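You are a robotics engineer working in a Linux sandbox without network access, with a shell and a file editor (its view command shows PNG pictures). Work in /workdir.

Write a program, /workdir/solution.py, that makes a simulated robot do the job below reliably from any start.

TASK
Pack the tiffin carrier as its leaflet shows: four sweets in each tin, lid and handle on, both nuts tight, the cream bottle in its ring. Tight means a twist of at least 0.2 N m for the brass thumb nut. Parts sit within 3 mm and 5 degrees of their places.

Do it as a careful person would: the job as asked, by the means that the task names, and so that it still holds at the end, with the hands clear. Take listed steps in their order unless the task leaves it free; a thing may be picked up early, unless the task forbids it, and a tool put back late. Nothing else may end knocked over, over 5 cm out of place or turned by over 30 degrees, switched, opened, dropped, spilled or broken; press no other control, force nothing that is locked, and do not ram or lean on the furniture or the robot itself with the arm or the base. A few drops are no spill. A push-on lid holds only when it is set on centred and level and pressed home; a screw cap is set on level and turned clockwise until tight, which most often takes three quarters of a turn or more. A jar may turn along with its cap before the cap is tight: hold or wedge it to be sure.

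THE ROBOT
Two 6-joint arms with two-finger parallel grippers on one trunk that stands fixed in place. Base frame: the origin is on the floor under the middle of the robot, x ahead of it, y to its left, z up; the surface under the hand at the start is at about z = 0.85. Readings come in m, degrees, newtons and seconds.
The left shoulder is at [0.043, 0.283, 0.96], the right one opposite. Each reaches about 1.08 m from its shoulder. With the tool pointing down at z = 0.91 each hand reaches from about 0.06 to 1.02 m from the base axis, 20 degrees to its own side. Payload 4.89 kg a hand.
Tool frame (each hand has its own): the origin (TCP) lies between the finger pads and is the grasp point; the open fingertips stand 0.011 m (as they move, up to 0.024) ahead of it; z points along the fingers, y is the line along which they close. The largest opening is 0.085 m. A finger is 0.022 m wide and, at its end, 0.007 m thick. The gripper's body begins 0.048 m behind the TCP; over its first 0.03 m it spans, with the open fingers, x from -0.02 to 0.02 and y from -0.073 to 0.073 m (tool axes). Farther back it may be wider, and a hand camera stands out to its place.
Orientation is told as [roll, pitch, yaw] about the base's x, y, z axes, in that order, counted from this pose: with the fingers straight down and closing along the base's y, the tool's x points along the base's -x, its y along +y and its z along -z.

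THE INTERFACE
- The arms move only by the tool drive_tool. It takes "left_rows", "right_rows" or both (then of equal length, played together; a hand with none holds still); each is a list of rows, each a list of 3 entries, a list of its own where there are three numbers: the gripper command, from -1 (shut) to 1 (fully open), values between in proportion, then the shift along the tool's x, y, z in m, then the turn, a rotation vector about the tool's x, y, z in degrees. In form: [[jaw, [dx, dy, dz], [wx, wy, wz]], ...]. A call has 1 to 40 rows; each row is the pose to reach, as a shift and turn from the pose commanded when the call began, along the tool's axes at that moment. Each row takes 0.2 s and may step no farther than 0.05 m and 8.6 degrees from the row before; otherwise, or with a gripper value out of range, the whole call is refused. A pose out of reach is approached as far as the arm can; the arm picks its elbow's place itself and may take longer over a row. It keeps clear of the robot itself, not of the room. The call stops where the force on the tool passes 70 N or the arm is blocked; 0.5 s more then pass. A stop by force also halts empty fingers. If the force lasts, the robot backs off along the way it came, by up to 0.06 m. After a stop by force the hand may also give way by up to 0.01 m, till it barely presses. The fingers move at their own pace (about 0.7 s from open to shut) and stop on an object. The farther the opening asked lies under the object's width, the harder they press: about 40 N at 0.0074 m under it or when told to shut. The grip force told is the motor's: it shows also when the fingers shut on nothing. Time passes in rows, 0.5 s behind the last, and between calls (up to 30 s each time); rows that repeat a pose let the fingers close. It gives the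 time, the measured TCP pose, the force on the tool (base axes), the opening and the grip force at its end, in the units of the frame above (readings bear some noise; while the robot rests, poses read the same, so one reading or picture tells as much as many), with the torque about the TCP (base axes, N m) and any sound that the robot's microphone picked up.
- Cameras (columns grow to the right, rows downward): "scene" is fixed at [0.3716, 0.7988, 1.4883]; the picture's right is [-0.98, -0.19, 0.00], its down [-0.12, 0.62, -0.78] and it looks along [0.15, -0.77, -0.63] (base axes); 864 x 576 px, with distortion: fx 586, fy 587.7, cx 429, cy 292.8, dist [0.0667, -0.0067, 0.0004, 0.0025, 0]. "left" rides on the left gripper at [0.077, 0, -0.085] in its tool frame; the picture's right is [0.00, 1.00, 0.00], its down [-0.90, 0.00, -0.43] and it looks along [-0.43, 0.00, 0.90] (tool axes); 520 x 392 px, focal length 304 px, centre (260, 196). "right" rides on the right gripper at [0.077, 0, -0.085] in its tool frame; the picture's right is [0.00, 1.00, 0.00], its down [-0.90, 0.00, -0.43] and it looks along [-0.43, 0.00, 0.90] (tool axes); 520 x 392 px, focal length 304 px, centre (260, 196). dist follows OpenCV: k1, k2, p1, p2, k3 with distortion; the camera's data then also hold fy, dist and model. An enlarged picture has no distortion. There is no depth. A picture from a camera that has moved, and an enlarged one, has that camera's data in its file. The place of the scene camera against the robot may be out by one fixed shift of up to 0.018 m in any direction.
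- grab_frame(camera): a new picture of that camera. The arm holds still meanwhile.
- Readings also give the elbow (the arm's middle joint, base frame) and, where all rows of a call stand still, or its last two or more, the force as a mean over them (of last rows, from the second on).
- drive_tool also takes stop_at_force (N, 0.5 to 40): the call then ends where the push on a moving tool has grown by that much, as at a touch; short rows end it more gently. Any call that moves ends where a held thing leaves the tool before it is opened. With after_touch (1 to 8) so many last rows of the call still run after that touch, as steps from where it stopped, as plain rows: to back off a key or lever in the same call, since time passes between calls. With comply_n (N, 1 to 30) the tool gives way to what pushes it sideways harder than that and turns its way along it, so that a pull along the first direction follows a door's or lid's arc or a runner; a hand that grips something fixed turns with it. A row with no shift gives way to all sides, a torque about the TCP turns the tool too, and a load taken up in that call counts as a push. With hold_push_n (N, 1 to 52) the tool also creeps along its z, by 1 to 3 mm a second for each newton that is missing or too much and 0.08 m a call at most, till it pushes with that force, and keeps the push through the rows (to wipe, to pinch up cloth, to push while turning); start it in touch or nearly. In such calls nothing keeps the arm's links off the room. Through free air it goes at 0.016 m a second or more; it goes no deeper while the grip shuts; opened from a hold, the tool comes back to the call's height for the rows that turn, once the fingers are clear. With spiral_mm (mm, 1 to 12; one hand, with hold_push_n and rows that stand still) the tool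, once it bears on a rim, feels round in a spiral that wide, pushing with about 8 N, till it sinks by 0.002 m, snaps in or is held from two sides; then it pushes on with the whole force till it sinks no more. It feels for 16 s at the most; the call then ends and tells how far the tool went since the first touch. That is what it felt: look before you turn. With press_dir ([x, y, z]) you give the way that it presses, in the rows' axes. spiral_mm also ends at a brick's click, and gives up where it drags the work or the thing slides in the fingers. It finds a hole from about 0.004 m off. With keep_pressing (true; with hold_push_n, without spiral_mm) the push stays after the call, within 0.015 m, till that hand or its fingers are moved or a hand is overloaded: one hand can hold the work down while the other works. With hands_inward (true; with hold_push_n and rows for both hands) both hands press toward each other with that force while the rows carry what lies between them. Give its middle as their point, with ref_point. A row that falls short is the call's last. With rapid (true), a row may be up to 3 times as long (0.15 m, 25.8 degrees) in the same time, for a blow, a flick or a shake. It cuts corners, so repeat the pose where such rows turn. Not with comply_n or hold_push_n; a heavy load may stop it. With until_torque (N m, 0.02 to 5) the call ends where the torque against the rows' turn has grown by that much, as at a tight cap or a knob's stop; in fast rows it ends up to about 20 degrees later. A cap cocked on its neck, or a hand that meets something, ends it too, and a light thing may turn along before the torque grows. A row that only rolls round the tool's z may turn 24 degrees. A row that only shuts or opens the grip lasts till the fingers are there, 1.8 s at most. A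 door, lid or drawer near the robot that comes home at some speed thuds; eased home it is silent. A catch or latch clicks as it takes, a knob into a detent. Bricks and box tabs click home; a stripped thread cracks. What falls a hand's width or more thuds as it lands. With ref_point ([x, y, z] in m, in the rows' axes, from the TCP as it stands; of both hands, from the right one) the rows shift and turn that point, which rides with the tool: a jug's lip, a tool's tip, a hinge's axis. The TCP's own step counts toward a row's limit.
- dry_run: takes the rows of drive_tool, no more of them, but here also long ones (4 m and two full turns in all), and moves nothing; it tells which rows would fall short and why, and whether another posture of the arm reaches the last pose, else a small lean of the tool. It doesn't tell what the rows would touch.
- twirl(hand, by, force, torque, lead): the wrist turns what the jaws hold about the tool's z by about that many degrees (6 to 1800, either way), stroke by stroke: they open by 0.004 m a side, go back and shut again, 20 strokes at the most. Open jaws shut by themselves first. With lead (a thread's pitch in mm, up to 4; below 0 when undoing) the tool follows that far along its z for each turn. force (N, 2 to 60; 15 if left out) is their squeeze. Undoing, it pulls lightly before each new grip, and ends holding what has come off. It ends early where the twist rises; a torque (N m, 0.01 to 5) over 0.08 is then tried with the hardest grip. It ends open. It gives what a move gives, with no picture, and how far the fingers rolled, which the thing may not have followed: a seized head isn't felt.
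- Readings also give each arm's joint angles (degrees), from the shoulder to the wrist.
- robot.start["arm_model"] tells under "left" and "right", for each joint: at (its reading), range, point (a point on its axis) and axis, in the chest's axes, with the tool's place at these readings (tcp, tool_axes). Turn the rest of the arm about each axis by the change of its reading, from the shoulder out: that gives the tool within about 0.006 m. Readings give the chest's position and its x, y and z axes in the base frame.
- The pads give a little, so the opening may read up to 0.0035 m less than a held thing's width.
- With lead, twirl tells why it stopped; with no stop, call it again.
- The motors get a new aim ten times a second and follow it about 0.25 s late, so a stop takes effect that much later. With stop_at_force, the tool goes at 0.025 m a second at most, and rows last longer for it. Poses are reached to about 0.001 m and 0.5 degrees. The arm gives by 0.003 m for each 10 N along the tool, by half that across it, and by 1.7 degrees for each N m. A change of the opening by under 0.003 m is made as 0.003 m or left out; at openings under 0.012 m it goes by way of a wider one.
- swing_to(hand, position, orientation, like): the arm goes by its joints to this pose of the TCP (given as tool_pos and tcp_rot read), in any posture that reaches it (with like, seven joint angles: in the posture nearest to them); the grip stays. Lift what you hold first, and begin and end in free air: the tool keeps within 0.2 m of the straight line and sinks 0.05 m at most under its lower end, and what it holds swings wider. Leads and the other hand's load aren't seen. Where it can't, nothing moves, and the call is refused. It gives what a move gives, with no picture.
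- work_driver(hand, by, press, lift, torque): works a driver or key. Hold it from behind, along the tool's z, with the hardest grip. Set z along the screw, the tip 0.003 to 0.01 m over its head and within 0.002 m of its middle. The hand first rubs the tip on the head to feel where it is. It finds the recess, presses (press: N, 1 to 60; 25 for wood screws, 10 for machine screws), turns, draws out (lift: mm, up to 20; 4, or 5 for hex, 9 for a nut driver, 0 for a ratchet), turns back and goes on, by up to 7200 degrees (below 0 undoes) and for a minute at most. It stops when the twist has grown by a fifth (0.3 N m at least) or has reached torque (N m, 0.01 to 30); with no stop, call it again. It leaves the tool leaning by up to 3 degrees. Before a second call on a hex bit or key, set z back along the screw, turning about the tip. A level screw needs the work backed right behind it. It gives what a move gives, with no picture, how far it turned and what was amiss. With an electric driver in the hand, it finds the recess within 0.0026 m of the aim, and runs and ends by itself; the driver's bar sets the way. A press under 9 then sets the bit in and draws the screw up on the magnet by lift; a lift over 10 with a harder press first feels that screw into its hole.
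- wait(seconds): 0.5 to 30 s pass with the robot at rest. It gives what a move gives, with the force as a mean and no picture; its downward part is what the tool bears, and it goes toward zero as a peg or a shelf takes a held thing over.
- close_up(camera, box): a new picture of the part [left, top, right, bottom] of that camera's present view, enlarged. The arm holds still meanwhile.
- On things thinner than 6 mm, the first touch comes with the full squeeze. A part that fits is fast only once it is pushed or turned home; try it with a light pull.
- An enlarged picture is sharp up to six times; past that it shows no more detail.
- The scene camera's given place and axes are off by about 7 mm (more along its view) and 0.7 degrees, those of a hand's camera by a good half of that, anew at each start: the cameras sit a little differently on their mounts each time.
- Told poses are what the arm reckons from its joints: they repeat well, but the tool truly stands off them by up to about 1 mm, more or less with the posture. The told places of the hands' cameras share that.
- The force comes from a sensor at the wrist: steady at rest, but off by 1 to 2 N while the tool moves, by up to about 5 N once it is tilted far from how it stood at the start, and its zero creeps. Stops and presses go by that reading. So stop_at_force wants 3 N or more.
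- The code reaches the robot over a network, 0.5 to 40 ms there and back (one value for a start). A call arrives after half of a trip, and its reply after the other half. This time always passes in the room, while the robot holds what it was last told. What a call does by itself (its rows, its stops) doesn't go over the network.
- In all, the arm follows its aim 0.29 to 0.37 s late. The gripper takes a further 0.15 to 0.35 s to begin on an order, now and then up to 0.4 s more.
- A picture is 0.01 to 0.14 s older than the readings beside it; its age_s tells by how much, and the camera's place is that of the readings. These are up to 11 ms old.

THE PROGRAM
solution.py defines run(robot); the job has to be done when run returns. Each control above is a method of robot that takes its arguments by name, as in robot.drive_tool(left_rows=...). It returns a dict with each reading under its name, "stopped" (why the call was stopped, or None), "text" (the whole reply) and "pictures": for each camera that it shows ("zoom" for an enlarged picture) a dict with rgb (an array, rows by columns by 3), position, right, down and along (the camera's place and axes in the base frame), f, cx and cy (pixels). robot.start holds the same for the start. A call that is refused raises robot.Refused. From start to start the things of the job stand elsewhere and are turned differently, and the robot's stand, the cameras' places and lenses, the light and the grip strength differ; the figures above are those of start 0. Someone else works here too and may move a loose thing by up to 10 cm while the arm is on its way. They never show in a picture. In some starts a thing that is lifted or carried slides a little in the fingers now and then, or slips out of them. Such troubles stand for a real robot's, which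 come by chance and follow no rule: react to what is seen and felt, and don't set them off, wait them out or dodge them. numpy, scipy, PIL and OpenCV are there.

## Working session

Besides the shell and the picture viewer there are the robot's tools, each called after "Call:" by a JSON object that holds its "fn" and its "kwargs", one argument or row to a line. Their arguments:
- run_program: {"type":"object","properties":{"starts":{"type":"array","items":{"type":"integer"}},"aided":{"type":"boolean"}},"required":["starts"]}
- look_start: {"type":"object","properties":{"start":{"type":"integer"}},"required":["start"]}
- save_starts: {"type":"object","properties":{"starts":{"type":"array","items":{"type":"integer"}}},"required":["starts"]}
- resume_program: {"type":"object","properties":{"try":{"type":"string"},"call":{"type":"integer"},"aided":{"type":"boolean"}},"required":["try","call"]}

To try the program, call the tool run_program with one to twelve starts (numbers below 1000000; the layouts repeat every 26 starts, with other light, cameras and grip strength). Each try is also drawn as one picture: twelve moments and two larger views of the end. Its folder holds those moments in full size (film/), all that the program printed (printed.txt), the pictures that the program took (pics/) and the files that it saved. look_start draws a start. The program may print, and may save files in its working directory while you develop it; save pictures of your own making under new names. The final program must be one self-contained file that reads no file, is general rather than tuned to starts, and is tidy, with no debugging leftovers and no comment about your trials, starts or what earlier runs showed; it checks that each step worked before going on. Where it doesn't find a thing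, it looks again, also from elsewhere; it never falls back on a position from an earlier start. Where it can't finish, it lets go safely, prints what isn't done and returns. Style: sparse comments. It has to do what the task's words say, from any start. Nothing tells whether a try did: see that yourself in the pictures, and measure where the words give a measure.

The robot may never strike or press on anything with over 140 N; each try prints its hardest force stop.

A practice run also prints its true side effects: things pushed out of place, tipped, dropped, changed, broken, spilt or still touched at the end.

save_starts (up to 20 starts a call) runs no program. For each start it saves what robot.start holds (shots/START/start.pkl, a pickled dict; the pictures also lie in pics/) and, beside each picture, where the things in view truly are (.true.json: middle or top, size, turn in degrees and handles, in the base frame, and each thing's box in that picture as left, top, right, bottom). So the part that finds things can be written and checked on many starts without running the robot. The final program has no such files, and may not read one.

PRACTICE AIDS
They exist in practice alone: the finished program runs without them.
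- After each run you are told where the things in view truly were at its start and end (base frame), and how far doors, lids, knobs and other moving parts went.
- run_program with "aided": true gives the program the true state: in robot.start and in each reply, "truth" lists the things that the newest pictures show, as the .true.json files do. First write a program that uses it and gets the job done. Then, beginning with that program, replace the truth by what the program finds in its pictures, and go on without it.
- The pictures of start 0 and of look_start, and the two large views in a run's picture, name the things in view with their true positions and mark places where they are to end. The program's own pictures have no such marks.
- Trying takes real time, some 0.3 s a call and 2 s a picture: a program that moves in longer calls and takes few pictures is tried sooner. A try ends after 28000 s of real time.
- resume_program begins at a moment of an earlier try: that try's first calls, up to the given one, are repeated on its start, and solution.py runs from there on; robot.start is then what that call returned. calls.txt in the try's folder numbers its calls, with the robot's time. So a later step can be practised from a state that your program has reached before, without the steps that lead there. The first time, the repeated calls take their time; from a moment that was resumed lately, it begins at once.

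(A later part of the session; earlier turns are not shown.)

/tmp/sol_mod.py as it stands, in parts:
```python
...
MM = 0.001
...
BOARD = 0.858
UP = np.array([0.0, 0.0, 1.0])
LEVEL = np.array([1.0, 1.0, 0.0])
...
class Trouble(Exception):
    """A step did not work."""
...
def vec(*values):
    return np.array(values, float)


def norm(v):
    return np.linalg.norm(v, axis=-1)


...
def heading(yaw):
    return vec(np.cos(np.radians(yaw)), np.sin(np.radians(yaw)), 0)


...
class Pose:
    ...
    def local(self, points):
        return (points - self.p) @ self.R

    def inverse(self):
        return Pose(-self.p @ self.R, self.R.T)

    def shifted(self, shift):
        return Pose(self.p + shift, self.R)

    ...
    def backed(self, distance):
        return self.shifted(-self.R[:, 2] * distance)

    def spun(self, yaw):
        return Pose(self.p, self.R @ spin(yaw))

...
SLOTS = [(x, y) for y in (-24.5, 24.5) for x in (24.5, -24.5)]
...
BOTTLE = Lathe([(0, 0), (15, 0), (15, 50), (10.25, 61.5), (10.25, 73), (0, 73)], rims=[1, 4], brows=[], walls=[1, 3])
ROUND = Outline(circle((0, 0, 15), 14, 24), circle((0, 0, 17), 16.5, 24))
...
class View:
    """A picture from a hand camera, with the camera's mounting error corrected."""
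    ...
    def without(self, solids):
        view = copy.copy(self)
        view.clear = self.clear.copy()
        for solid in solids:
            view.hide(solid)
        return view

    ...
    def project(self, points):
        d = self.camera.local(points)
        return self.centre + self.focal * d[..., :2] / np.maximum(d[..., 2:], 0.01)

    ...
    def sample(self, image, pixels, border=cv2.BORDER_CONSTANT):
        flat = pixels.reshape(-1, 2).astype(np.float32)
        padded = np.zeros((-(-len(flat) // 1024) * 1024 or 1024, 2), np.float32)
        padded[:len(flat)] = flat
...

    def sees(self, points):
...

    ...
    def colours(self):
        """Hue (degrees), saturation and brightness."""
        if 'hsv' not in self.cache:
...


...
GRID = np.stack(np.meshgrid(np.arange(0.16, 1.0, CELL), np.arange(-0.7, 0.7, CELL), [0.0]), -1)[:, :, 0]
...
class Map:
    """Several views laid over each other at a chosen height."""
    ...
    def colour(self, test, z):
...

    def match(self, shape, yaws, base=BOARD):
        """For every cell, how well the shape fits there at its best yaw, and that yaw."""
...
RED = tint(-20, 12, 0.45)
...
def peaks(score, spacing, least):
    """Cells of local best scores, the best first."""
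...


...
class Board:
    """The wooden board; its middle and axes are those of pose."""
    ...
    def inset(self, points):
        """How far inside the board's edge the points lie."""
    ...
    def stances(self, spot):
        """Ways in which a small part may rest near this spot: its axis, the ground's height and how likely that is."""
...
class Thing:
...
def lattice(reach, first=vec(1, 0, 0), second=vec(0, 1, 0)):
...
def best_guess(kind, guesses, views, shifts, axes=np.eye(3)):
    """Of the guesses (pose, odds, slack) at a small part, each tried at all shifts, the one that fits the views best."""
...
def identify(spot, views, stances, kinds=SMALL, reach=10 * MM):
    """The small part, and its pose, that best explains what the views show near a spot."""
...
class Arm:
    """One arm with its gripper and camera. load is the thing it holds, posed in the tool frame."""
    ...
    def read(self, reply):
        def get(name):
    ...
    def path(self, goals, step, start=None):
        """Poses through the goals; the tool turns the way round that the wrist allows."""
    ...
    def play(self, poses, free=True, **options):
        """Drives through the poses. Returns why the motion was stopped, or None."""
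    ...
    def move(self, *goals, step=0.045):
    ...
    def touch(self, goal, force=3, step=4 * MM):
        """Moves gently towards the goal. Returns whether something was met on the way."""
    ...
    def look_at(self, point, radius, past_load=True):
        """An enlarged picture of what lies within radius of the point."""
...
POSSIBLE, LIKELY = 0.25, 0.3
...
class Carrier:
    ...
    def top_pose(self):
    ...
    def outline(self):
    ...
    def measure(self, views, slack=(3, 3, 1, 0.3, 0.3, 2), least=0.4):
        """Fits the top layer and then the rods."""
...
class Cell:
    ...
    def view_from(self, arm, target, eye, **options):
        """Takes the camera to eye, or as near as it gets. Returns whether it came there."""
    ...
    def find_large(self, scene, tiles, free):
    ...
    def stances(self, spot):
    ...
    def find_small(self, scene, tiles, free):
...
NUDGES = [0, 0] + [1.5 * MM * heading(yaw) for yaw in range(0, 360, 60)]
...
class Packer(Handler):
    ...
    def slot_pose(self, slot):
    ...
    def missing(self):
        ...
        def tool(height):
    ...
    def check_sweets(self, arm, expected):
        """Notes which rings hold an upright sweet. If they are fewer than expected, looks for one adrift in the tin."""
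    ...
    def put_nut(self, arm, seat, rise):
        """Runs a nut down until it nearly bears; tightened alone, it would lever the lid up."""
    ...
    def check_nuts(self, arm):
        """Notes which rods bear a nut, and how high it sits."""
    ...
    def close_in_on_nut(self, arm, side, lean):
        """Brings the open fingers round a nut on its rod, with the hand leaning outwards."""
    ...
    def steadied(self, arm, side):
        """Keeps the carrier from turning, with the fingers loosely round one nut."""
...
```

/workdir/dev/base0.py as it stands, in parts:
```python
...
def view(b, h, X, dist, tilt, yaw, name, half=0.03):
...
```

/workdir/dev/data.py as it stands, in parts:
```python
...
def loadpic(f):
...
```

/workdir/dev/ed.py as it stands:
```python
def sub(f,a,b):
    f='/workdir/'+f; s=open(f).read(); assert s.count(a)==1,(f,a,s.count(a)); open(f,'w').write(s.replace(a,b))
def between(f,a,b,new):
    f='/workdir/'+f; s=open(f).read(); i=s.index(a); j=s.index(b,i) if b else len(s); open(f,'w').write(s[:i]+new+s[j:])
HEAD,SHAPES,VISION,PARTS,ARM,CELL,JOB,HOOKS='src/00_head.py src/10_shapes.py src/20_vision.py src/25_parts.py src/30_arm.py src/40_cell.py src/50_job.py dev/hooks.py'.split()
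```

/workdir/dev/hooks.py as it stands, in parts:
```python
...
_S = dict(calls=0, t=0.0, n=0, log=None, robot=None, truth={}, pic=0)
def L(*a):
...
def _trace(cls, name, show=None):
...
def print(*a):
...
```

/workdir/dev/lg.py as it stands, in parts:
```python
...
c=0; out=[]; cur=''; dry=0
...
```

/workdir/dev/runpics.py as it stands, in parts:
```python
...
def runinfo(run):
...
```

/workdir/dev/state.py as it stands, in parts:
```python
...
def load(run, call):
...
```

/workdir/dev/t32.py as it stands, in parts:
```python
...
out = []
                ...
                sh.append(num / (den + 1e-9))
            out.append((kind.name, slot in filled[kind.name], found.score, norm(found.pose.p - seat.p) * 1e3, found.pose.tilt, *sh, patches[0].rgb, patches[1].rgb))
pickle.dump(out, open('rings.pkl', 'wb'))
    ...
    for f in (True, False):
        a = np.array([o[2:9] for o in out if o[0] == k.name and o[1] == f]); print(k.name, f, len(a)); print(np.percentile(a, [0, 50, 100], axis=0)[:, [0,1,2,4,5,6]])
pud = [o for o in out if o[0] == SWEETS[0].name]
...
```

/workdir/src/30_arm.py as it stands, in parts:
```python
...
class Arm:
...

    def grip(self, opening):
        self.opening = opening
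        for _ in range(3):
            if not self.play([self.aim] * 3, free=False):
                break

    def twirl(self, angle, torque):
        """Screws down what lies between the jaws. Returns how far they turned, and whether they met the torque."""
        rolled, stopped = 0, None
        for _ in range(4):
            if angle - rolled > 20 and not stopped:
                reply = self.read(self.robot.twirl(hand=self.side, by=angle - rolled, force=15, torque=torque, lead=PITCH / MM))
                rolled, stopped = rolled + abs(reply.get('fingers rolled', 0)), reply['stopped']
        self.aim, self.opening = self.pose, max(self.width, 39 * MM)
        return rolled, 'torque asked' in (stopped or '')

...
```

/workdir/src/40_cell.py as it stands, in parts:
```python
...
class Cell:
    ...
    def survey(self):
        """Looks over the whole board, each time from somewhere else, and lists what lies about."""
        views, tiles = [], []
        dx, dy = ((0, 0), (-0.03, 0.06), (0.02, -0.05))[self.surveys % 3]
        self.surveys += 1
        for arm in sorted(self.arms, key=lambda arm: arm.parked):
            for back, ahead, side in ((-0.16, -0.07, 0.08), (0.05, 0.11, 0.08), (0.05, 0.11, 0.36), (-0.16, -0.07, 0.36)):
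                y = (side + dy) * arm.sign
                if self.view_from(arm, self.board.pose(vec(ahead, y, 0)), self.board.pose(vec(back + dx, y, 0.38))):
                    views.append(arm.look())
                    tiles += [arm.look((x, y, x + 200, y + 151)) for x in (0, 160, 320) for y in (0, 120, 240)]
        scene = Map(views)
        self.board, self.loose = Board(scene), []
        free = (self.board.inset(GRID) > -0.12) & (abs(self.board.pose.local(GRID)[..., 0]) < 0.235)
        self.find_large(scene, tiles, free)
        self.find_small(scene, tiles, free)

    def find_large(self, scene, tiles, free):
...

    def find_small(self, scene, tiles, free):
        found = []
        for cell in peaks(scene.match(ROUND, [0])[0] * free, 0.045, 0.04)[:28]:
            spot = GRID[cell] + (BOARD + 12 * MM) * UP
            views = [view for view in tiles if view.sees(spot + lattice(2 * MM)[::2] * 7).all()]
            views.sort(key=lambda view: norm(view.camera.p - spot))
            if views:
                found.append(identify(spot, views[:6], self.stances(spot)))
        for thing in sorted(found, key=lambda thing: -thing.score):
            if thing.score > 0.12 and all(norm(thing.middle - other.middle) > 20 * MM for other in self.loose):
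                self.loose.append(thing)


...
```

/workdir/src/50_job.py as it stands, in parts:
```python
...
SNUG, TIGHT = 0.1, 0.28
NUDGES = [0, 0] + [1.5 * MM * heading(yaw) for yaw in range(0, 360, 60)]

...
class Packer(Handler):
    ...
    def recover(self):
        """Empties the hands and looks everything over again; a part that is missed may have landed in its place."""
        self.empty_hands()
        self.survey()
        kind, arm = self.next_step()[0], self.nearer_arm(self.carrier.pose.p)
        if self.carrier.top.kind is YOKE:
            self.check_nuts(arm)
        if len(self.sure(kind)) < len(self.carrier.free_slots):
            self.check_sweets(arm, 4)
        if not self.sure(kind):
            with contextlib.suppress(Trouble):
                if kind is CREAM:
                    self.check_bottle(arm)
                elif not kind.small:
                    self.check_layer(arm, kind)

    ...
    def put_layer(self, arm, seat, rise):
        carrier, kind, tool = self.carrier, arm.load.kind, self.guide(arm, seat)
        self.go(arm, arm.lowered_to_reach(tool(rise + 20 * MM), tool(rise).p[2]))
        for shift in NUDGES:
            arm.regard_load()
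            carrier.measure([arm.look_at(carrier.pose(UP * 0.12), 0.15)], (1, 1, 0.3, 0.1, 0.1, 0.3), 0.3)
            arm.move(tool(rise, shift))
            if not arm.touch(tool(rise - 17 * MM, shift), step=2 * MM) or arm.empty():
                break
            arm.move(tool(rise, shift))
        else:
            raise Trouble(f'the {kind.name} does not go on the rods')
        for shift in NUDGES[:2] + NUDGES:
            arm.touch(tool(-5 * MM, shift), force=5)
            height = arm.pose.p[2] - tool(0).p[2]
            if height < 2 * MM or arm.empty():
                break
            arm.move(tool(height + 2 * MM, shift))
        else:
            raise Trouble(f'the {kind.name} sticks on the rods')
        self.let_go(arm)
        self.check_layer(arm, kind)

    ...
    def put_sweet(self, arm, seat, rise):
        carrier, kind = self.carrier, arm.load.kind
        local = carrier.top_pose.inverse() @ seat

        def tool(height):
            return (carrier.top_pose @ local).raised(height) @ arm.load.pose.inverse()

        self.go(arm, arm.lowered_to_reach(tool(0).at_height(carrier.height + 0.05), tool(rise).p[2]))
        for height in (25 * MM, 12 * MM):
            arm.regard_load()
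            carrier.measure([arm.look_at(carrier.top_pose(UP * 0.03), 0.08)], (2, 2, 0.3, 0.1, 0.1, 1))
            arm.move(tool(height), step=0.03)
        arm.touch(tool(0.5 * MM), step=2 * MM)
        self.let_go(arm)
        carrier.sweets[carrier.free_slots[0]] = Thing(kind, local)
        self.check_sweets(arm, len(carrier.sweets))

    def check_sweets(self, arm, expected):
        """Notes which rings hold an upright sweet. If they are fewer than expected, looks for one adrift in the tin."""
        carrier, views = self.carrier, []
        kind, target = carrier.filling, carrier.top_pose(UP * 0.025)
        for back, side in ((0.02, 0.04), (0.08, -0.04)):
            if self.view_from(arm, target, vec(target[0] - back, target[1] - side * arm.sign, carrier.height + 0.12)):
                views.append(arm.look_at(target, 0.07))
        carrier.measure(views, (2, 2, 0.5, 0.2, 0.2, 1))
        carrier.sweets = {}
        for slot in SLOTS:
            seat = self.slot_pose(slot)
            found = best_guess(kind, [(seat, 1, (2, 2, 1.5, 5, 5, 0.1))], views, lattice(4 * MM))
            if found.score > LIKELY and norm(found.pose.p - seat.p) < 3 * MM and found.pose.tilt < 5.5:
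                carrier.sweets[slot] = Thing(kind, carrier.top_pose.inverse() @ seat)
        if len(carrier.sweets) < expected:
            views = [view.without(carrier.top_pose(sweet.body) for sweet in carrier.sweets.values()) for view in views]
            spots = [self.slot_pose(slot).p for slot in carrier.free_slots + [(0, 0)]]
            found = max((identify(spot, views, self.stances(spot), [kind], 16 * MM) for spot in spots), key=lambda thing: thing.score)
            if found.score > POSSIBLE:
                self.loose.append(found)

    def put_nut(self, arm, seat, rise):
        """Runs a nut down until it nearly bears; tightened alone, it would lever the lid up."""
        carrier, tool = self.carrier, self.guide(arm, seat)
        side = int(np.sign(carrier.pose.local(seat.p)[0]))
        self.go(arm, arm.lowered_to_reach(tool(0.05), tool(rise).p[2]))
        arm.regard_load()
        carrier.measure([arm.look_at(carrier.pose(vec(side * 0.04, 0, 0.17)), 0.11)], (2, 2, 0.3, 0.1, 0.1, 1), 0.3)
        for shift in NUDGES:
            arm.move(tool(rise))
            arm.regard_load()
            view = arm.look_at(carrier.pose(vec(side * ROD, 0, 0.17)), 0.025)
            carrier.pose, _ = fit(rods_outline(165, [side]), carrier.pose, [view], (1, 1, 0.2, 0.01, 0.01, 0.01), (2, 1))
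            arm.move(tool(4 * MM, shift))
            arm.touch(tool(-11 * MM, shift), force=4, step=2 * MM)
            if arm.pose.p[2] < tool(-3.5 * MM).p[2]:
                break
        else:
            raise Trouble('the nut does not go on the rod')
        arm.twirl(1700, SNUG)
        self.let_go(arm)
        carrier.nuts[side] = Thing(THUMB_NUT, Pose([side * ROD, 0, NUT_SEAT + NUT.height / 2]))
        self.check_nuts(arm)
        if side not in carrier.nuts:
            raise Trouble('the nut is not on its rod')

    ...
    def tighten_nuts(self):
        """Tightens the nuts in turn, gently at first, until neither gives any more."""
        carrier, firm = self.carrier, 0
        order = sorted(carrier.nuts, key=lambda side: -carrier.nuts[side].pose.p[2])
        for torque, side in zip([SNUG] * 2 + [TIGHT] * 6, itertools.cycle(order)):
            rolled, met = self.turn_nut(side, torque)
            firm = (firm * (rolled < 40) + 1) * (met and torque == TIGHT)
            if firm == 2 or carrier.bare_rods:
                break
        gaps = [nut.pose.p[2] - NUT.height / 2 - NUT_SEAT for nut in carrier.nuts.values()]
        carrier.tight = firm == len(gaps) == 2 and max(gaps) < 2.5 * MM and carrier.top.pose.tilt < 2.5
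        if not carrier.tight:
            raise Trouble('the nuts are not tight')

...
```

View /workdir/pics/m1.png

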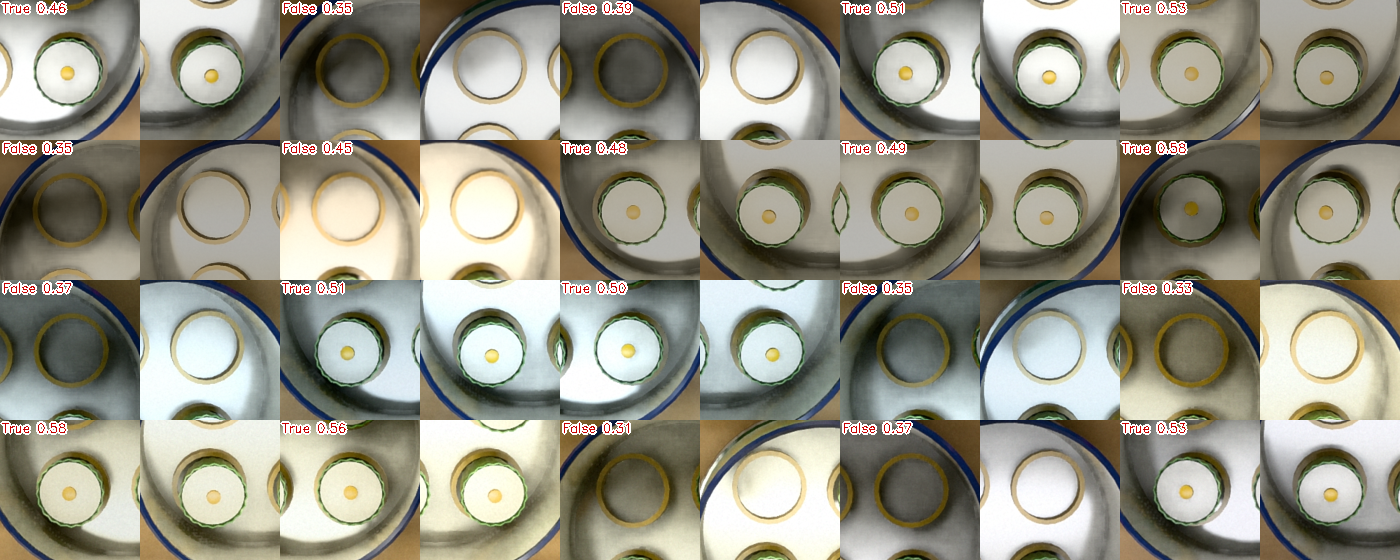

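```bash
cd /workdir/dev; export OMP_NUM_THREADS=1 OPENBLAS_NUM_THREADS=1
python3 - <<'E'
s=open('t32.py').read()
a=s.index("            sh = []"); b=s.index("            out.append")
s=s[:a]+'''            crown = found.pose(lattice(2 * MM) + UP * kind.shape.height / 2); rim = found.pose(lattice(2 * MM) * 4.5 + UP * kind.shape.height / 2)
            sat = [np.median(v.sample(v.colours(), v.project(crown))[:, 1]) for v in views]
            d = found.pose.p - seat.p
            sh = [min(sat), max(sat), norm(d[:2]) * 1e3, d[2] * 1e3]
'''+s[b:]
s=s.replace("[:, [0,1,2,4,5,6]]","[:, [0,2,3,4,5,6]]")
open('t32.py','w').write(s)
E
python3 t32.py
```

```text
coconut pudding True 40
[[ 0.44  0.76  0.37  0.44  0.25 -1.55]
 [ 0.53  1.96  0.53  0.57  0.93 -0.77]
 [ 0.65  4.84  0.64  0.95  2.28  0.42]]
coconut pudding False 36
[[ 0.3   0.42  0.    0.01  1.85 -1.37]
 [ 0.36  1.47  0.04  0.11  3.23 -0.46]
 [ 0.48  3.06  0.1   0.3   5.19  0.4 ]]
golden yolk sweet True 60
[[ 0.36  0.16  0.56  0.67  0.19 -2.23]
 [ 0.47  2.25  0.86  0.95  0.52 -0.86]
 [ 0.55  3.86  0.96  0.99  1.91  0.47]]
golden yolk sweet False 36
[[ 0.08  0.83  0.    0.02  1.6  -2.05]
 [ 0.1   2.41  0.03  0.13  3.28 -0.6 ]
 [ 0.17  5.63  0.11  0.34  5.46  0.86]]
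flower dumpling True 60
[[ 0.38  0.41  0.49  0.51  0.09 -2.05]
 [ 0.52  2.3   0.56  0.65  0.66 -0.64]
 [ 0.59  5.25  0.73  0.87  2.52  0.91]]
flower dumpling False 36
[[ 0.    0.13  0.    0.02  0.   -1.55]
 [ 0.08  2.02  0.05  0.17  3.96 -0.45]
 [ 0.15  3.79  0.14  0.44  5.3   0.98]]
```

```bash
cd /workdir; for s in 66 70 73; do echo == $s; python3 dev/lg.py 027_start$s | grep -v 'golden: igol.[3-9][0-9] .([-0-9,]* t0) g[0-9./]* [. 0-9]* c\|flower: iflo.[3-9][0-9] .([-0-9,]* t0) g[0-9./]* [. 0-9]* c\|strokes [57] None' | cut -c1-200; done
```

```text
== 66
   127 survey coc 69/27 53 52 51/19 | gol 50 45 40 39 26/88 | flo 61/26 53 53 42 | thu 62 54 | cre 63
127/66s green : i0.92 l(685,467 t0) g4.0/24.7 T5.4 L[-1.  -0.4 -0.1]t0.1 0.96
159/144s coconu: icoc.61 l(531,-118 t0) g30.0/1.2 .47 .47 .70 .63 c1.4/1 c4.6/1 c2.8/2 c3.4/2
189/180s coconu: icoc.56 r(601,-183 t0) g30.0/0.8 .63 .63 .37 .41 c1.4/2 c1.6/2 c4.7/3 c2.0/1
219/217s coconu: icoc.64 r(622,-331 t21) g29.5/0.9 .59 .59 .57 ASIDE
238/252s coconu: icoc.58 l(530,160 t0) g30.0/1.7 .62 .56 .32 .36 c1.5/1 c0.6/2 c1.4/2 c3.5/2
268/290s coconu: icoc.22
   274 TROUBLE -> the coconut pudding is no longer there
   364 survey coc 65/27 | gol 50 46 44 37 | flo 59/24 53 49 48 | thu 61 53 | yel 100 | pin 100 | lid 100 | han 100
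364/319s coconu: icoc.62 r(433,-67 t28) g30.4/1.5 .51 .54 .67 ASIDE
388/377s coconu: icoc.57 l(548,169 t0) g30.4/1.2 .69 .63 .51 .65 c1.6/1 c1.6/1 c1.5/2 c0.4/1
417/419s yellow: i0.95 l(669,255 t0) g4.0/24.4 T4.9 L[0.7 0.9 0.3]t0.2 0.95
569/603s pink t: i0.92 r(491,-244 t0) g4.0/24.5 T4.8 L[ 0.2 -0.3  0.1]t0.3 0.90
668/717s flower: iflo.34 r(815,-202 t0) .44 .64 .51 .42 c0.5/2 c0.4/3 c0.5/4
699/750s flower: iflo.62 r(782,-26 t27) g31.6/0.5 .48 .49 .51 ASIDE
750/819s lid: i0.83 l(469,478 t0) g49.9/24.2 T4.6 L[ 0.   0.7 -0.3]t0.1 0.79
783/859s handle: i0.97 l(485,-30 t0) g15.6/21.4 T17. T4.5 L[ 0.2 -0.8  0.1]t0.6 0.91
822/902s thumb : ithu.61 l(499,331 t0) g26.0/16.0 .40 .40 .33 .28 T9.7 .30 T10.5 .31 T3.2
     z169.6s.00 z173.1s.52
870/1071s thumb : ithu.55 l(444,27 t0) g26.4/15.9 .36 .39 .48 .47 T2.6
     z173.6s.53 z173.2s.52
922/1232s cream :
   933 twirl 900 0.1 rolled 481.0 strokes 6 MET []
     z172.3s.56 z173.6s.52
   953 twirl 900 0.1 rolled 366.0 strokes 5 MET []
     z170.9s.49 z171.1s.46
   974 twirl 900 0.28 rolled 8.0 strokes 2 MET []
     z172.0s.54 z172.1s.52
   994 twirl 900 0.28 rolled 177.0 strokes 4 MET []
     z170.8s.50 z171.0s.50
   1016 twirl 900 0.28 rolled 8.0 strokes 2 MET []
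     z171.7s.56 z171.4s.52
1026/1536s cream : igol.07 igol.13 igol.12 igol.10 igol.11 igol.15
   1078 TROUBLE -> the next part was not found where it can be taken
   1170 survey gol 27/80 21/21 | cre 58 29/83
     z171.9s.56 z172.0s.51
1177/1632s cream : icre.71 l(449,98 t0) g20.8/17.7 .46 .58 .72 .58 T6.2 z44.8s.53
   1220 NOTE The carrier is packed.
   1220 END
== 70
d
   130 survey coc 59 57 57 50 | gol 49 47 47 43 26/88 23/83 | flo 56 55 44 40 | thu 57 53 | cre 58 24/91
130/62s green : i0.94 l(629,277 t0) g3.9/23.0 T4.6 L[-0.3  0.5 -0.4]t0.1 0.94
164/141s coconu: icoc.64 r(518,-264 t0) g29.9/0.8 .52 .67 .67 .60 c0.4/3 c4.8/0 c3.7/3 c2.7/1
195/181s coconu: icoc.59 r(520,-388 t0) g29.9/1.0 .58 .61 .52 .47 c0.4/3 c1.4/1 c3.5/2 c2.6/2
222/216s coconu: icoc.57 r(553,-517 t0) g30.4/1.8 .74 .72 .43 .43 c0.5/3 c1.5/2 c1.8/3 c2.7/1
250/250s yellow: i0.97 r(576,55 t0) g3.9/22.5 T6.2 L[ 0.9 -0.3  0.3]t0.1 0.95
392/425s pink t: i0.96 r(407,-432 t0) g3.9/22.9 T5.9 L[0.9 1.6 0.6]t0.1 0.90
486/536s flower: iflo.46 r(667,-222 t0) .51 .51 .46 .43 c1.3/0 c0.4/3 c0.6/4
542/605s lid: i0.85 l(420,245 t0) g49.9/23.8 T4.4 L[ 0.1  0.  -0.7]t0.0 0.78
582/649s handle: i0.91 r(401,-233 t0) g15.6/21.7 T15.4 T5.3 L[-0.5  1.3  0.1]t0.8 0.85
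623/695s thumb : ithu.59 r(356,-25 t0) g26.5/20.8 .43 .45 .42 .44 T9.8 .43 T3.6
     z168.8s.00 z172.7s.51
679/860s thumb : ithu.47 l(338,115 t13) g26.9/25.1 .30 .29 .39 T2.7 ASIDE
716/900s thumb : ithu.59 r(441,-199 t0)
   733 TROUBLE -> the thumb nut is no longer there
   826 survey coc 59 | gol | thu 57 | cre 21/87
     z168.0s.00 z172.7s.51
833/969s thumb : ithu.62 r(409,-142 t0) g26.0/20.5 .44 .45 .37 .36 T4.5
     z173.5s.55 z173.2s.52
875/1122s cream :
   884 twirl 900 0.1 rolled 436.0 strokes 5 MET []
     z171.5s.58 z172.5s.53
   905 twirl 900 0.1 rolled 365.0 strokes 5 MET []
     z172.1s.57 z172.2s.51
   924 twirl 900 0.28 rolled 49.0 strokes 2 MET []
     z171.7s.59 z171.4s.56
   943 twirl 900 0.28 rolled 151.0 strokes 5 MET []
     z172.0s.55 z171.9s.52
   963 twirl 900 0.28 rolled 131.0 strokes 4 MET []
     z171.9s.57 z171.4s.54
   982 twirl 900 0.28 rolled 20.0 strokes 2 MET []
     z172.1s.56 z172.1s.51
992/1466s cream : icre.16 igol.16 igol.18 igol.17 igol.07 igol.13
   1037 TROUBLE -> the next part was not found where it can be taken
   1129 survey coc 55 | gol 30/79 21/22 20/89 | cre 57
     z172.1s.57 z171.8s.51
1136/1557s cream : icre.75 r(351,-107 t0) g20.7/17.6 .72 .76 .74 .67 T6.5 z44.9s.57
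   1178 NOTE The carrier is packed.
   1178 END
== 73
   127 survey coc 58 56 54 50 | gol 50 50 48 45 21/93 | flo 60 59 57 56 | thu 62 60 | cre 81 | gre 100/5 | yel 100 | pin 100 | lid 100 | han 100
127/67s green : i0.95 l(687,379 t5) g3.8/38.4
   144 TROUBLE -> the left arm did not arrive (stopped in row 4 (left hand): the held thing left the tool; the commanded pose is now the measured one)
   236 survey coc 60 59 53 53 | gol 55 51 47 44 | flo 60 56 54 51 | thu 64 59 | cre 73 | gre 100/4 | yel 100 | pin 100 | lid 100 | han 100
236/144s green : i0.95 l(680,380 t4) g3.8/38.4 T5.5 L[ 0.3  0.2 -0.4]t0.2 0.94
269/227s coconu: icoc.53 r(541,-200 t0) g30.1/1.7 .66 .65 .61 .54 c0.5/1 c5.0/1 c3.4/2 c2.8/2
298/265s coconu: icoc.55 r(523,-143 t0) g30.1/1.4 .69 .71 .37 .43 c0.5/1 c1.1/1 c3.5/2 c2.8/2
326/299s coconu: icoc.48 r(566,-297 t0) g30.1/1.8 .60 .66 .45 .47 c0.4/1 c1.1/1 c0.2/5 c2.7/2
355/334s yellow: i0.97 l(619,154 t0) g3.8/38.6 T5. L[ 0.8 -0.3 -0.4]t0.2 0.96
504/521s pink t: i0.96 r(457,-335 t0) g3.8/38.5 T4.9 L[-0.7  0.3  0.1]t0.1 0.92
628/669s flower: iflo.57 r(694,-231 t0) g30.1/2.1 .61 .60
   642 TROUBLE -> the right arm did not arrive (stopped in row 1 (right hand): the held thing left the tool; the commanded pose is now the measured one)
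     .61 ASIDE
   738 survey coc 59 | gol 23/91 20/84 | flo 63 | thu 61 53 | cre 78 | lid 100 | han 100
738/720s flower: iflo.58 l(509,70 t0) .58 .59 .49 .67 c0.5/2 c1.2/2 c1.4/2 c0.4/2
766/777s lid: i0.80 l(461,319 t1) g50.0/35.7
   793 TROUBLE -> the carrier is not where it was
     T1.2 ASIDE
   887 survey coc 58 | gol 26/87 22 | flo | thu 62 60 | cre 79 | lid 100 | han 100
887/836s lid: i0.84 l(590,200 t0) g50.0/37.8 T4.6 L[-0.3 -0.1 -0.5]t0.2 0.75
920/897s handle: i0.93 r(434,-130 t0) g15.7/37.7 T4.2 L[-0.7  0.1 -0.6]t0.4 0.86
956/943s thumb : ithu.65 r(402,-11 t0) g26.9/36.7 .45 .38 .38 .40 T3.6
     z172.4s.00 z172.6s.50
1006/1108s thumb : ithu.62 l(415,52 t0) g25.9/25.5 .48 .50 .42 .46 T9.7 .40 T10.4 .44 T10.9 .42 T11.5 .44 T10.7 .42 T11.3 .41 T10.8 .44 T10.6
   1084 TROUBLE -> the nut does not go on the rod
     .45 T2. ASIDE
   1182 survey coc 55 | gol | thu 60 | cre 70 23/90
     z169.1s.00 z172.4s.51
1188/1236s thumb : ithu.62 r(479,-101 t0) g26.9/32.6 .43 .43 .37 .33 T3.9
     z172.1s.55 z172.2s.50
1226/1391s cream :
   1237 twirl 900 0.1 rolled 475.0 strokes 5 MET []
     z172.1s.55 z170.8s.51
   1257 twirl 900 0.1 rolled 402.0 strokes 5 MET []
     z171.1s.54 z171.2s.51
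   1276 twirl 900 0.28 rolled 0.0 strokes 2 MET []
     z171.3s.55 z171.3s.53
   1295 twirl 900 0.28 rolled 58.0 strokes 2 MET []
     z171.2s.53 z171.4s.54
   1314 twirl 900 0.28 rolled 0.0 strokes 2 MET []
     z171.2s.55 z171.3s.54
1324/1671s cream : icre.77 l(453,130 t0) g20.6/19.3 .59 .62 .73 .62 T5.1 z44.3s.56
   1368 NOTE The carrier is packed.
   1368 END
```

```bash
cd /workdir; python3 dev/lg.py 027_start73 1020 1050 -v 'fit|guess|touch|regard|seek|grip' | cut -c1-150; python3 dev/lg.py 027_start73 780 793 -v 'fit measure|regard' | cut -c1-150; python3 - <<'E'
import glob,cv2,numpy as np
fs=sorted(glob.glob('runs/027_start73/ov_*.jpg')); c=lambda f:int(f.split('ov_')[1][:4])
a=[cv2.imread(f) for f in fs if 1026<=c(f)<=1044][:9]; b=[cv2.imread(f) for f in fs if 785<=c(f)<=793 and 'measure' in f]
rows=[np.hstack(a[:5]),np.hstack(a[5:]+b[-1:])]; w=max(r.shape[1] for r in rows)
cv2.imwrite('pics/m1.png',np.vstack([np.pad(r,((0,0),(0,w-r.shape[1]),(0,0))) for r in rows]))
E
```

```text
1034 seek left thumb nut (415.1 52.3 867.8 t0.1 y-0.0) hold [415. 52. 885.] yaw -0 lean [0. 0. 0.]
1036 guess close_in thumb nut (415.3 52.4 867.8 t0.1 y-0.0) moved [ 0.2 0.2 -0. ] score 0.64 
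1037 touch left False left [-0.6 -0.5 0.1] F [-0.7 0.4 0.4] T [-0.07 -0.12 -0.01]
1038 grip left asked 19.5 width 25.9 squeeze 25.5
1039 guess load_seen thumb nut (415.2 51.7 867.8 t0.1 y-0.0) moved [ 0. -0.3 0. ] score 0.48 
1041 guess load_seen thumb nut (415.3 52.0 927.3 t0.4 y-0.0) moved [ 0.1 -0.3 -0.2] score 0.50 
1041 regard_load thumb nut (-0.6 0.0 17.1 t180.0 y-180.0) w 25.9 sq 25.6
1043 guess load_seen thumb nut (613.1 52.8 1093.2 t0.2 y-44.9) moved [-0.1 -0.2 0.4] score 0.42 
1043 regard_load thumb nut (-0.6 0.1 16.5 t180.0 y-180.0) w 25.9 sq 25.0
1044 fit measure (613.5 -21.4 1004.1 t0.3 y90.3) moved [0.3 0.4 0. ] 0.1 share 0.85
1044 fit measure (613.5 -21.6 858.0 t0.0 y90.1) moved [ 0.1 -0.1 0. ] 0.0 share 0.93
1046 guess load_seen thumb nut (613.2 52.7 1057.6 t0.2 y-44.9) moved [-0.1 -0.2 0.4] score 0.46 
1046 regard_load thumb nut (-0.6 0.1 16.5 t180.0 y-180.0) w 25.9 sq 25.3
1047 fit put_nut (613.7 -21.5 858.0 t0.0 y90.1) moved [0.2 0.1 0. ] 0.0 share 1.00
1049 touch left True left [0.1 0. 9.7] F [ 0.5 0.8 -1.3] T [-0.02 -0.02 -0.03]
790 regard_load lid (0.0 -0.8 32.7 t179.7 y90.1) w 50.0 sq 35.8
792 regard_load lid (0.7 -0.3 32.5 t179.8 y90.2) w 50.0 sq 35.6
793 fit measure (614.3 -20.3 951.5 t0.4 y90.2) moved [0. 0. 0.] 0.0 share 0.00
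```

View /workdir/pics/m1.png

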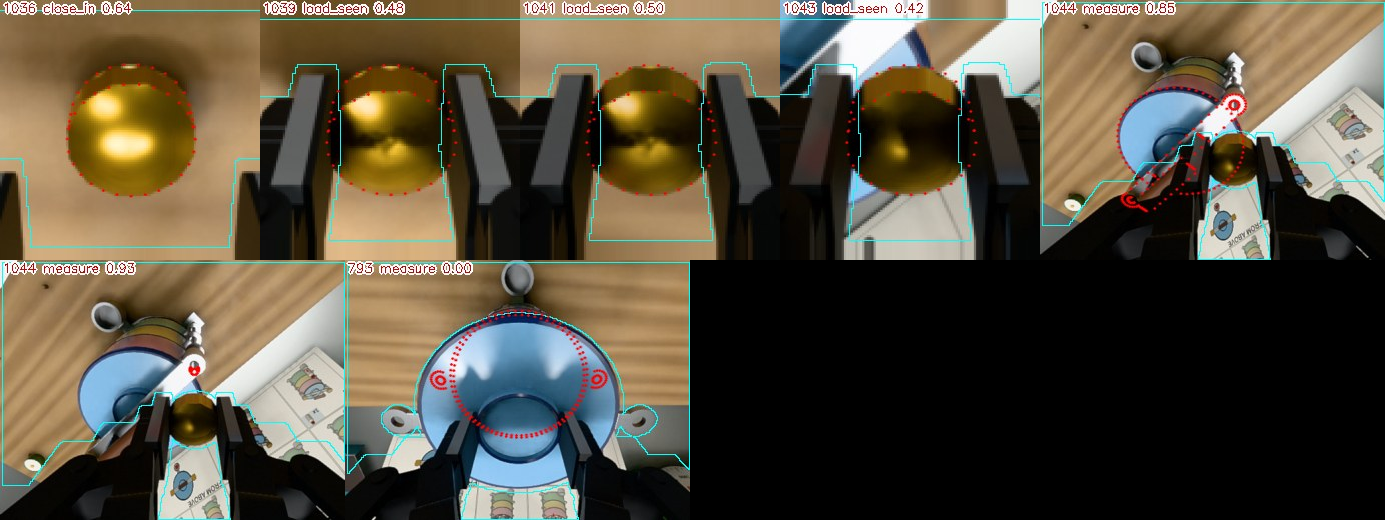

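```bash
cd /workdir; python3 dev/lg.py 027_start73 1047 1084 -v 'fit put_nut|touch|regard' | cut -c1-100 | awk '{printf "%s |", $0; if (NR%3==0) print ""}' | sed 's/fit put_nut//g; s/regard_load thumb nut//g; s/touch left True left//g; s/t0.0//g'; echo; python3 dev/lg.py 027_start73 1188 1215 -v 'fit put_nut|touch|regard|fit measure' | cut -c1-110;  python3 dev/lg.py 027_start73 0 100 -v 'calibrate T'; python3 - <<'E'
import glob,cv2,numpy as np
fs=sorted(glob.glob('runs/027_start73/ov_*put_nut*.jpg')); c=lambda f:int(f.split('ov_')[1][:4])
a=[cv2.imread(f) for f in fs]; a=a[:3]+a[-3:]
cv2.imwrite('pics/m1.png',cv2.resize(np.vstack([np.hstack(a[:3]),np.hstack(a[3:])]),None,fx=1.4,fy=1.4))
E
```

```text
1047  (613.7 -21.5 858.0  y90.1) moved [0.2 0.1 0. ] 0.0 share 1.00 |1049  [0.1 0. 9.7] F [ 0.5 0.8 -1.3] T [-0.02 -0.02 -0.03] |1051  (-0.6 0.3 16.5 t180.0 y-180.0) w 25.9 sq 25.4 |
1052  (613.6 -21.7 858.0  y90.1) moved [-0. -0.2 0. ] 0.0 share 1.00 |1054  [ 0.4 0.6 10.4] F [-0.3 0.4 -0.5] T [-0.07 -0.07 -0.01] |1056  (-0.6 0.1 16.6 t180.0 y-180.0) w 25.9 sq 24.9 |
1057  (613.6 -21.8 858.0  y90.1) moved [-0. -0.1 -0. ] 0.0 share 1.00 |1059  [-0.7 -0.5 10.9] F [-0.1 0.2 0.8] T [-0.03 -0.01 0.01] |1061  (-0.5 0.2 15.9 t180.0 y-180.0) w 25.9 sq 25.2 |
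1062  (613.7 -21.8 858.0  y90.1) moved [0.1 0. 0. ] 0.0 share 1.00 |1064  [ 1. 0.2 11.5] F [-0.2 0.2 1. ] T [-0.04 -0.02 0. ] |1066  (-0.6 0.2 16.5 t180.0 y-180.0) w 25.9 sq 24.8 |
1067  (613.7 -21.7 858.0  y90.1) moved [0.1 0. 0. ] 0.0 share 1.00 |1069  [-0.5 0.1 10.7] F [-0.9 0.3 1.1] T [-0.07 -0.14 -0.01] |1071  (-0.6 0.2 16.1 t180.0 y-180.0) w 25.9 sq 24.7 |
1072  (613.7 -21.9 858.0  y90.1) moved [-0.1 -0.1 0. ] 0.0 share 1.00 |1074  [ 0.7 -0.1 11.3] F [-0.6 0.1 0.8] T [-0.04 -0.08 -0.01] |1076  (-0.6 0.1 16.5 t180.0 y-180.0) w 25.9 sq 25.1 |
1077  (613.7 -21.8 858.0  y90.1) moved [0. 0. 0.] 0.0 share 1.00 |1079  [-0.1 -0.1 10.8] F [-0.4 0.6 0.7] T [-0.12 -0.06 -0.01] |1081  (-0.6 0.2 16.8 t180.0 y-180.0) w 25.9 sq 25.1 |
1082  (613.9 -21.7 858.0  y90.1) moved [0.2 0.2 0. ] 0.0 share 1.00 |1084  [-0.6 0.2 10.6] F [0.2 0.3 0.5] T [-0.06 0.01 -0.02] |
1188 fit measure (613.4 -21.5 1003.7 t0.2 y90.2) moved [ 0.1 0.2 -0.4] 0.1 share 0.79
1188 fit measure (613.3 -21.7 858.0 t0.0 y90.0) moved [-0.1 0.1 -0. ] 0.1 share 0.92
1194 fit measure (613.2 -21.5 1003.9 t0.2 y90.1) moved [-0.2 0. 0.2] 0.1 share 0.76
1194 fit measure (613.0 -21.8 858.0 t0.0 y90.0) moved [-0.1 -0.1 -0. ] 0.1 share 0.91
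1204 touch right False left [ 0.1 -0.1 0.4] F [0.1 0.9 0.3] T [-0.13 0. 0.01]
1208 regard_load thumb nut (0.0 0.1 17.5 t179.8 y-160.0) w 26.9 sq 32.7
1210 regard_load thumb nut (0.1 -0.1 17.4 t179.8 y-160.0) w 26.9 sq 32.7
1211 fit measure (613.2 -21.5 1004.0 t0.2 y90.0) moved [ 0. -0. 0.] 0.1 share 0.78
1211 fit measure (613.2 -21.6 858.0 t0.0 y89.8) moved [0.2 0.2 0. ] 0.1 share 0.98
1213 regard_load thumb nut (0.1 0.1 17.4 t179.8 y-160.0) w 26.9 sq 31.9
1214 fit put_nut (613.2 -21.4 858.0 t0.0 y89.8) moved [0. 0.2 0. ] 0.0 share 1.00
20 calibrate True [-0.7 2.1 5.1] [-0.35 -0.03 0.01]
38 calibrate True [ 0.2 -1.3 -5.4] [-0.06 0.11 -0.1 ]
```

View /workdir/pics/m1.png

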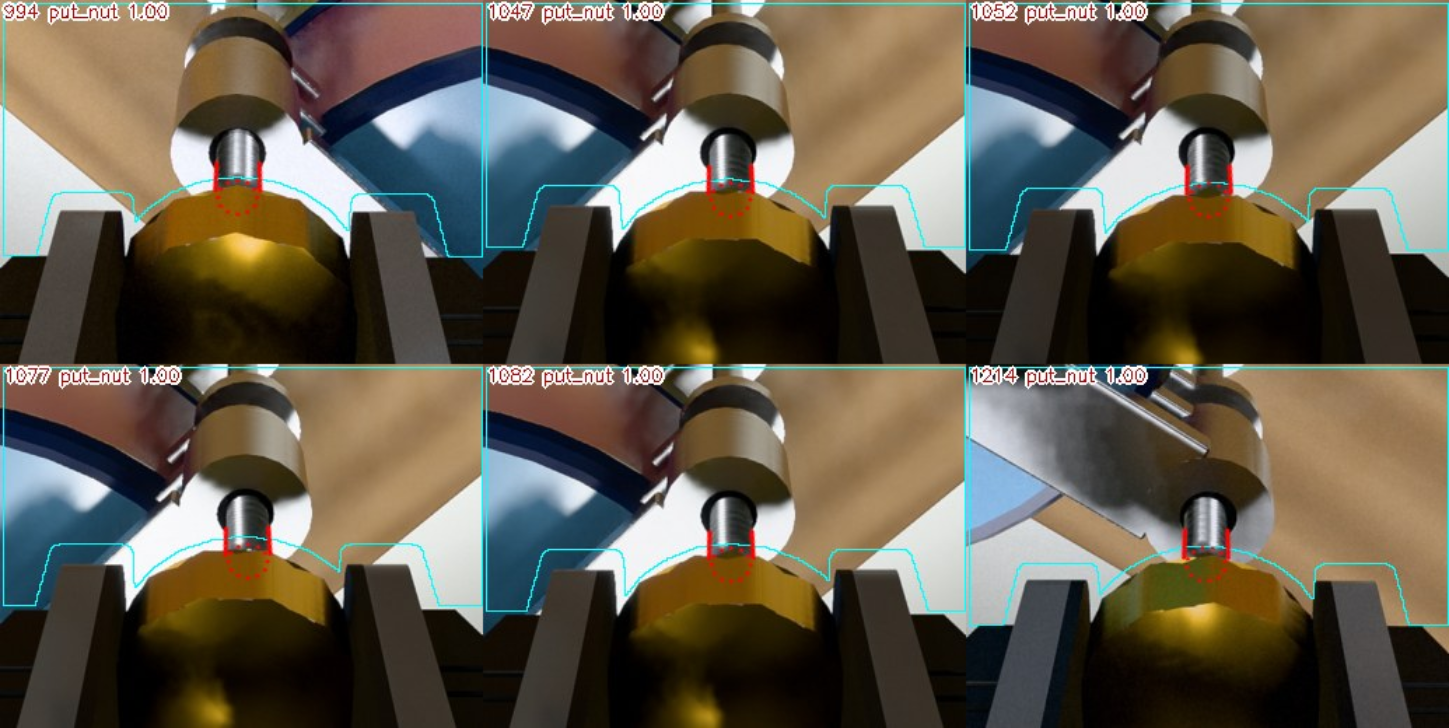

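```bash
cd /workdir/dev; python3 - <<'E'
from ed import *
# rings
sub(JOB, "        self.check_sweets(arm, len(carrier.sweets))\n", "        self.check_sweets(arm, list(carrier.sweets))\n")
sub(JOB, "            self.check_sweets(arm, 4)\n", "            self.check_sweets(arm, SLOTS)\n")
between(JOB, "    def check_sweets(", "    def put_nut(", '''    def check_sweets(self, arm, slots):
        """Notes which of these rings hold an upright sweet. If one does not, looks for a sweet adrift in the tin."""
        carrier, views = self.carrier, []
        kind, target = carrier.filling, carrier.top_pose(UP * 0.025)
        for back, side in ((0.02, 0.04), (0.08, -0.04)):
            if self.view_from(arm, target, vec(target[0] - back, target[1] - side * arm.sign, carrier.height + 0.12)):
                views.append(arm.look_at(target, 0.07))
        carrier.measure(views, (2, 2, 0.5, 0.2, 0.2, 1))
        carrier.sweets = {}
        for slot in slots:
            seat = self.slot_pose(slot)
            found = best_guess(kind, [(seat, 1, (2, 2, 1.5, 5, 5, 0.1))], views, lattice(4 * MM))
            in_ring = norm((found.pose.p - seat.p) * LEVEL) < 3 * MM and found.pose.tilt < 7
            if found.score > POSSIBLE and in_ring and topped(found, views):
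                carrier.sweets[slot] = Thing(kind, carrier.top_pose.inverse() @ seat)
        if len(carrier.sweets) < len(slots):
            views = [view.without(carrier.top_pose(sweet.body) for sweet in carrier.sweets.values()) for view in views]
            spots = [self.slot_pose(slot).p for slot in carrier.free_slots + [(0, 0)]]
            found = [identify(spot, views, self.stances(spot), [kind], 16 * MM) for spot in spots]
            found = [thing for thing in found if thing.score > POSSIBLE and (thing.pose.tilt > 13 or topped(thing, views))]
            self.loose += sorted(found, key=lambda thing: -thing.score)[:1]

''')
s = open('/workdir/' + PARTS).read()
open('/workdir/' + PARTS, 'w').write(s + '''

def topped(sweet, views):
    """Whether the middle of a sweet's top is coloured. This tells it from an empty ring on a steel floor."""
    top = sweet.pose(lattice(2 * MM) + UP * sweet.kind.shape.height / 2)
    return all(np.median(view.sample(view.colours(), view.project(top))[:, 1]) > 0.24 for view in views)
''')
# survey
sub(CELL, '''        self.board, self.loose = Board(scene), []
''', '''        known = [thing.pose.p for thing in self.loose if thing.kind.small and thing.score > LIKELY]
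        self.board, self.loose = Board(scene), []
''')
sub(CELL, "self.find_small(scene, tiles, free)\n", "self.find_small(scene, tiles, free, known)\n")
between(CELL, "    def find_small(", "            views = [view for view in tiles if view.sees(spot", '''    def find_small(self, scene, tiles, free, known):
        """Examines round outlines, red caps and the places where things were seen before."""
        caps = cv2.GaussianBlur(scene.colour(RED, BOARD + BOTTLE.height), (0, 0), 2)
        cells = peaks(caps * free, 0.045, 0.5)[:2] + peaks(scene.match(ROUND, [0])[0] * free, 0.045, 0.04)[:28]
        spots, found = [GRID[cell] + (BOARD + 12 * MM) * UP for cell in cells], []
        spots += [spot for spot in known if all(norm((spot - other) * LEVEL) > 8 * MM for other in spots)]
        for spot in spots:
''')
# layers
sub(JOB, "NUDGES = [0, 0] + [1.5 * MM * heading(yaw) for yaw in range(0, 360, 60)]", "NUDGES = [0, 0] + [1.1 * MM * heading(yaw) for yaw in (0, 180, 60, 240, 120, 300)]")
sub(JOB, '''            carrier.measure([arm.look_at(carrier.pose(UP * 0.12), 0.15)], (1, 1, 0.3, 0.1, 0.1, 0.3), 0.3)
''', '''            view = arm.look_at(carrier.pose(UP * 0.12), 0.15)
            if view.sees(carrier.top_pose(carrier.outline().table[:, :3])).mean() > 0.12:
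                carrier.measure([view], (1, 1, 0.3, 0.1, 0.1, 0.3), 0.3)
''')
sub(JOB, '''            arm.touch(tool(-5 * MM, shift), force=5)
''', '''            if not arm.touch(tool(-6 * MM, shift), force=5):
                raise Trouble(f'nothing bears the {kind.name}')
''')
# nut
sub(JOB, '''        for shift in NUDGES:
            arm.move(tool(rise))
''', '''        for _ in range(4):
            arm.move(tool(rise))
''')
sub(JOB, '''            arm.move(tool(4 * MM, shift))
            arm.touch(tool(-11 * MM, shift), force=4, step=2 * MM)
            if arm.pose.p[2] < tool(-3.5 * MM).p[2]:
                break
''', '''            arm.move(tool(4 * MM))
            met = arm.touch(tool(-12 * MM), force=4, step=2 * MM)
            if met and arm.pose.p[2] > tool(-3.5 * MM).p[2]:
                arm.feel_for_hole()
            if met and arm.pose.p[2] < tool(-3.5 * MM).p[2]:
                break
''')
sub(ARM, '''    def grip(self, opening):
''', '''    def feel_for_hole(self):
        self.play([self.aim] * 2, hold_push_n=8, spiral_mm=2.5)
        self.aim = self.pose

    def grip(self, opening):
''')
sub(JOB, "(rolled < 40)", "(rolled < 25)")
open('exp_verify.py', 'w').write('''
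_touch = Arm.touch
def _t(self, goal, force=3, step=4 * MM):
    if force == 4 and not _S.get('spoiled'):
        _S['spoiled'] = 1; d = 1.5 * MM * heading(_S['calls'] * 77.0); L('NOTE offset', (d * 1e3).round(1))
        self.move(self.aim.shifted(d)); goal = goal.shifted(d)
    return _touch(self, goal, force, step)
Arm.touch = _t
_trace(Arm, 'feel_for_hole', lambda s, r: 'NOTE z %.1f' % (s.pose.p[2] * 1e3))
_ret = Packer.retire
def _verify(self):
    if not self.missing():
        for side in (1, -1):
            arm = max(self.arms, key=lambda arm: arm.sign * side * self.carrier.pose.R[1, 0])
            with self.steadied(arm.other, -side):
                self.close_in_on_nut(arm, side, 0); arm.grip(0.018); arm.play([arm.aim] * 3)
                a0, t0, out = arm.aim, arm.torque[2], []
                for k in range(1, 16):
                    arm.play([a0.spun(1.5 * k)] * 3, free=False); out.append(arm.torque[2] - t0)
                    if abs(out[-1]) > 0.32: break
                L('NOTE torque', side, np.round(out, 2).tolist(), 'sq', arm.squeeze)
                arm.grip(0.039); arm.move(arm.aim.backed(0.04), step=0.015)
            self.check_nuts(arm)
    _ret(self)
Packer.retire = _verify
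''')
E
export OMP_NUM_THREADS=1 OPENBLAS_NUM_THREADS=1
cat > t33.py <<'E'
from runpics import *
from state import load, show
def resurvey(run, call, state):
    pics, fix = runinfo(run); p = load(run, state)
    names = dict((int(l.split()[0]), l.split()[-1]) for l in open(f'/workdir/runs/{run}/calls.txt'))
    grabs = [c for c in pics if c <= call and names[c] == 'grab_frame' and c > call - 100]
    def V(c):
        pic = loadpic(pics[c]); return View(pic, fix[cur[0]], .085)
    views, tiles = [], []
    for g in grabs:
        cur = [int('right' in os.path.basename(pics[g]))]
        views.append(V(g)); tiles += [V(g + k) for k in range(1, 10)]
    scene = Map(views); p.board, p.loose = Board(scene), []
    free = (p.board.inset(GRID) > -0.12) & (abs(p.board.pose.local(GRID)[..., 0]) < 0.235)
    p.find_large(scene, tiles, free); return p, scene, tiles, free
if __name__ == '__main__':
  for run, call, st in (('027_start66', 364, 364), ('027_start70', 826, 833), ('027_start73', 127, 127)):
    p, scene, tiles, free = resurvey(run, call, st)
    caps = cv2.GaussianBlur(scene.colour(RED, BOARD + BOTTLE.height), (0, 0), 2)
    print([(GRID[c][:2].round(3), round(float(caps[c]), 2)) for c in peaks(caps * free, 0.045, 0.2)])
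    t0 = time.process_time(); p.find_small(scene, tiles, free, [])
    print(time.process_time() - t0, ' '.join('%s%.0f/%.0f' % (t.kind.name[:3], t.score * 100, t.pose.tilt) for t in p.loose if t.kind.small))
E
python3 t33.py
```

```text
[(array([0.45, 0.1 ]), 0.93)]
16.957011271 cre66/0 coc65/27 thu61/0 flo59/24 flo54/0 thu53/0 gol50/0 flo49/0 flo48/0 gol46/0 gol44/0 gol37/0 gol18/0 gol18/179 gol18/86 gol17/86 gol17/88 gol15/0 gol14/85 gol14/0 gol13/83
[(array([ 0.35, -0.11]), 0.95), (array([ 0.73, -0.07]), 0.44)]
17.334151487 cre61/0 coc58/0 thu58/0 cre21/86 cre20/86 gol18/84 gol17/84 gol15/92 gol15/88 gol15/88 gol15/48 gol15/88 gol15/84 gol14/0 gol13/87 gol13/0 gol12/87
[(array([0.45, 0.13]), 0.93), (array([ 0.44, -0.25]), 0.25)]
18.481376732 cre80/0 thu62/0 flo60/0 thu60/0 flo59/0 coc57/0 flo57/0 flo57/0 coc55/0 coc54/0 coc51/0 gol50/0 gol50/0 gol48/0 gol47/0 gol21/92 flo19/91 gol18/89 gol17/21 cre17/87 cre16/85 gol14/87 coc12/0
```

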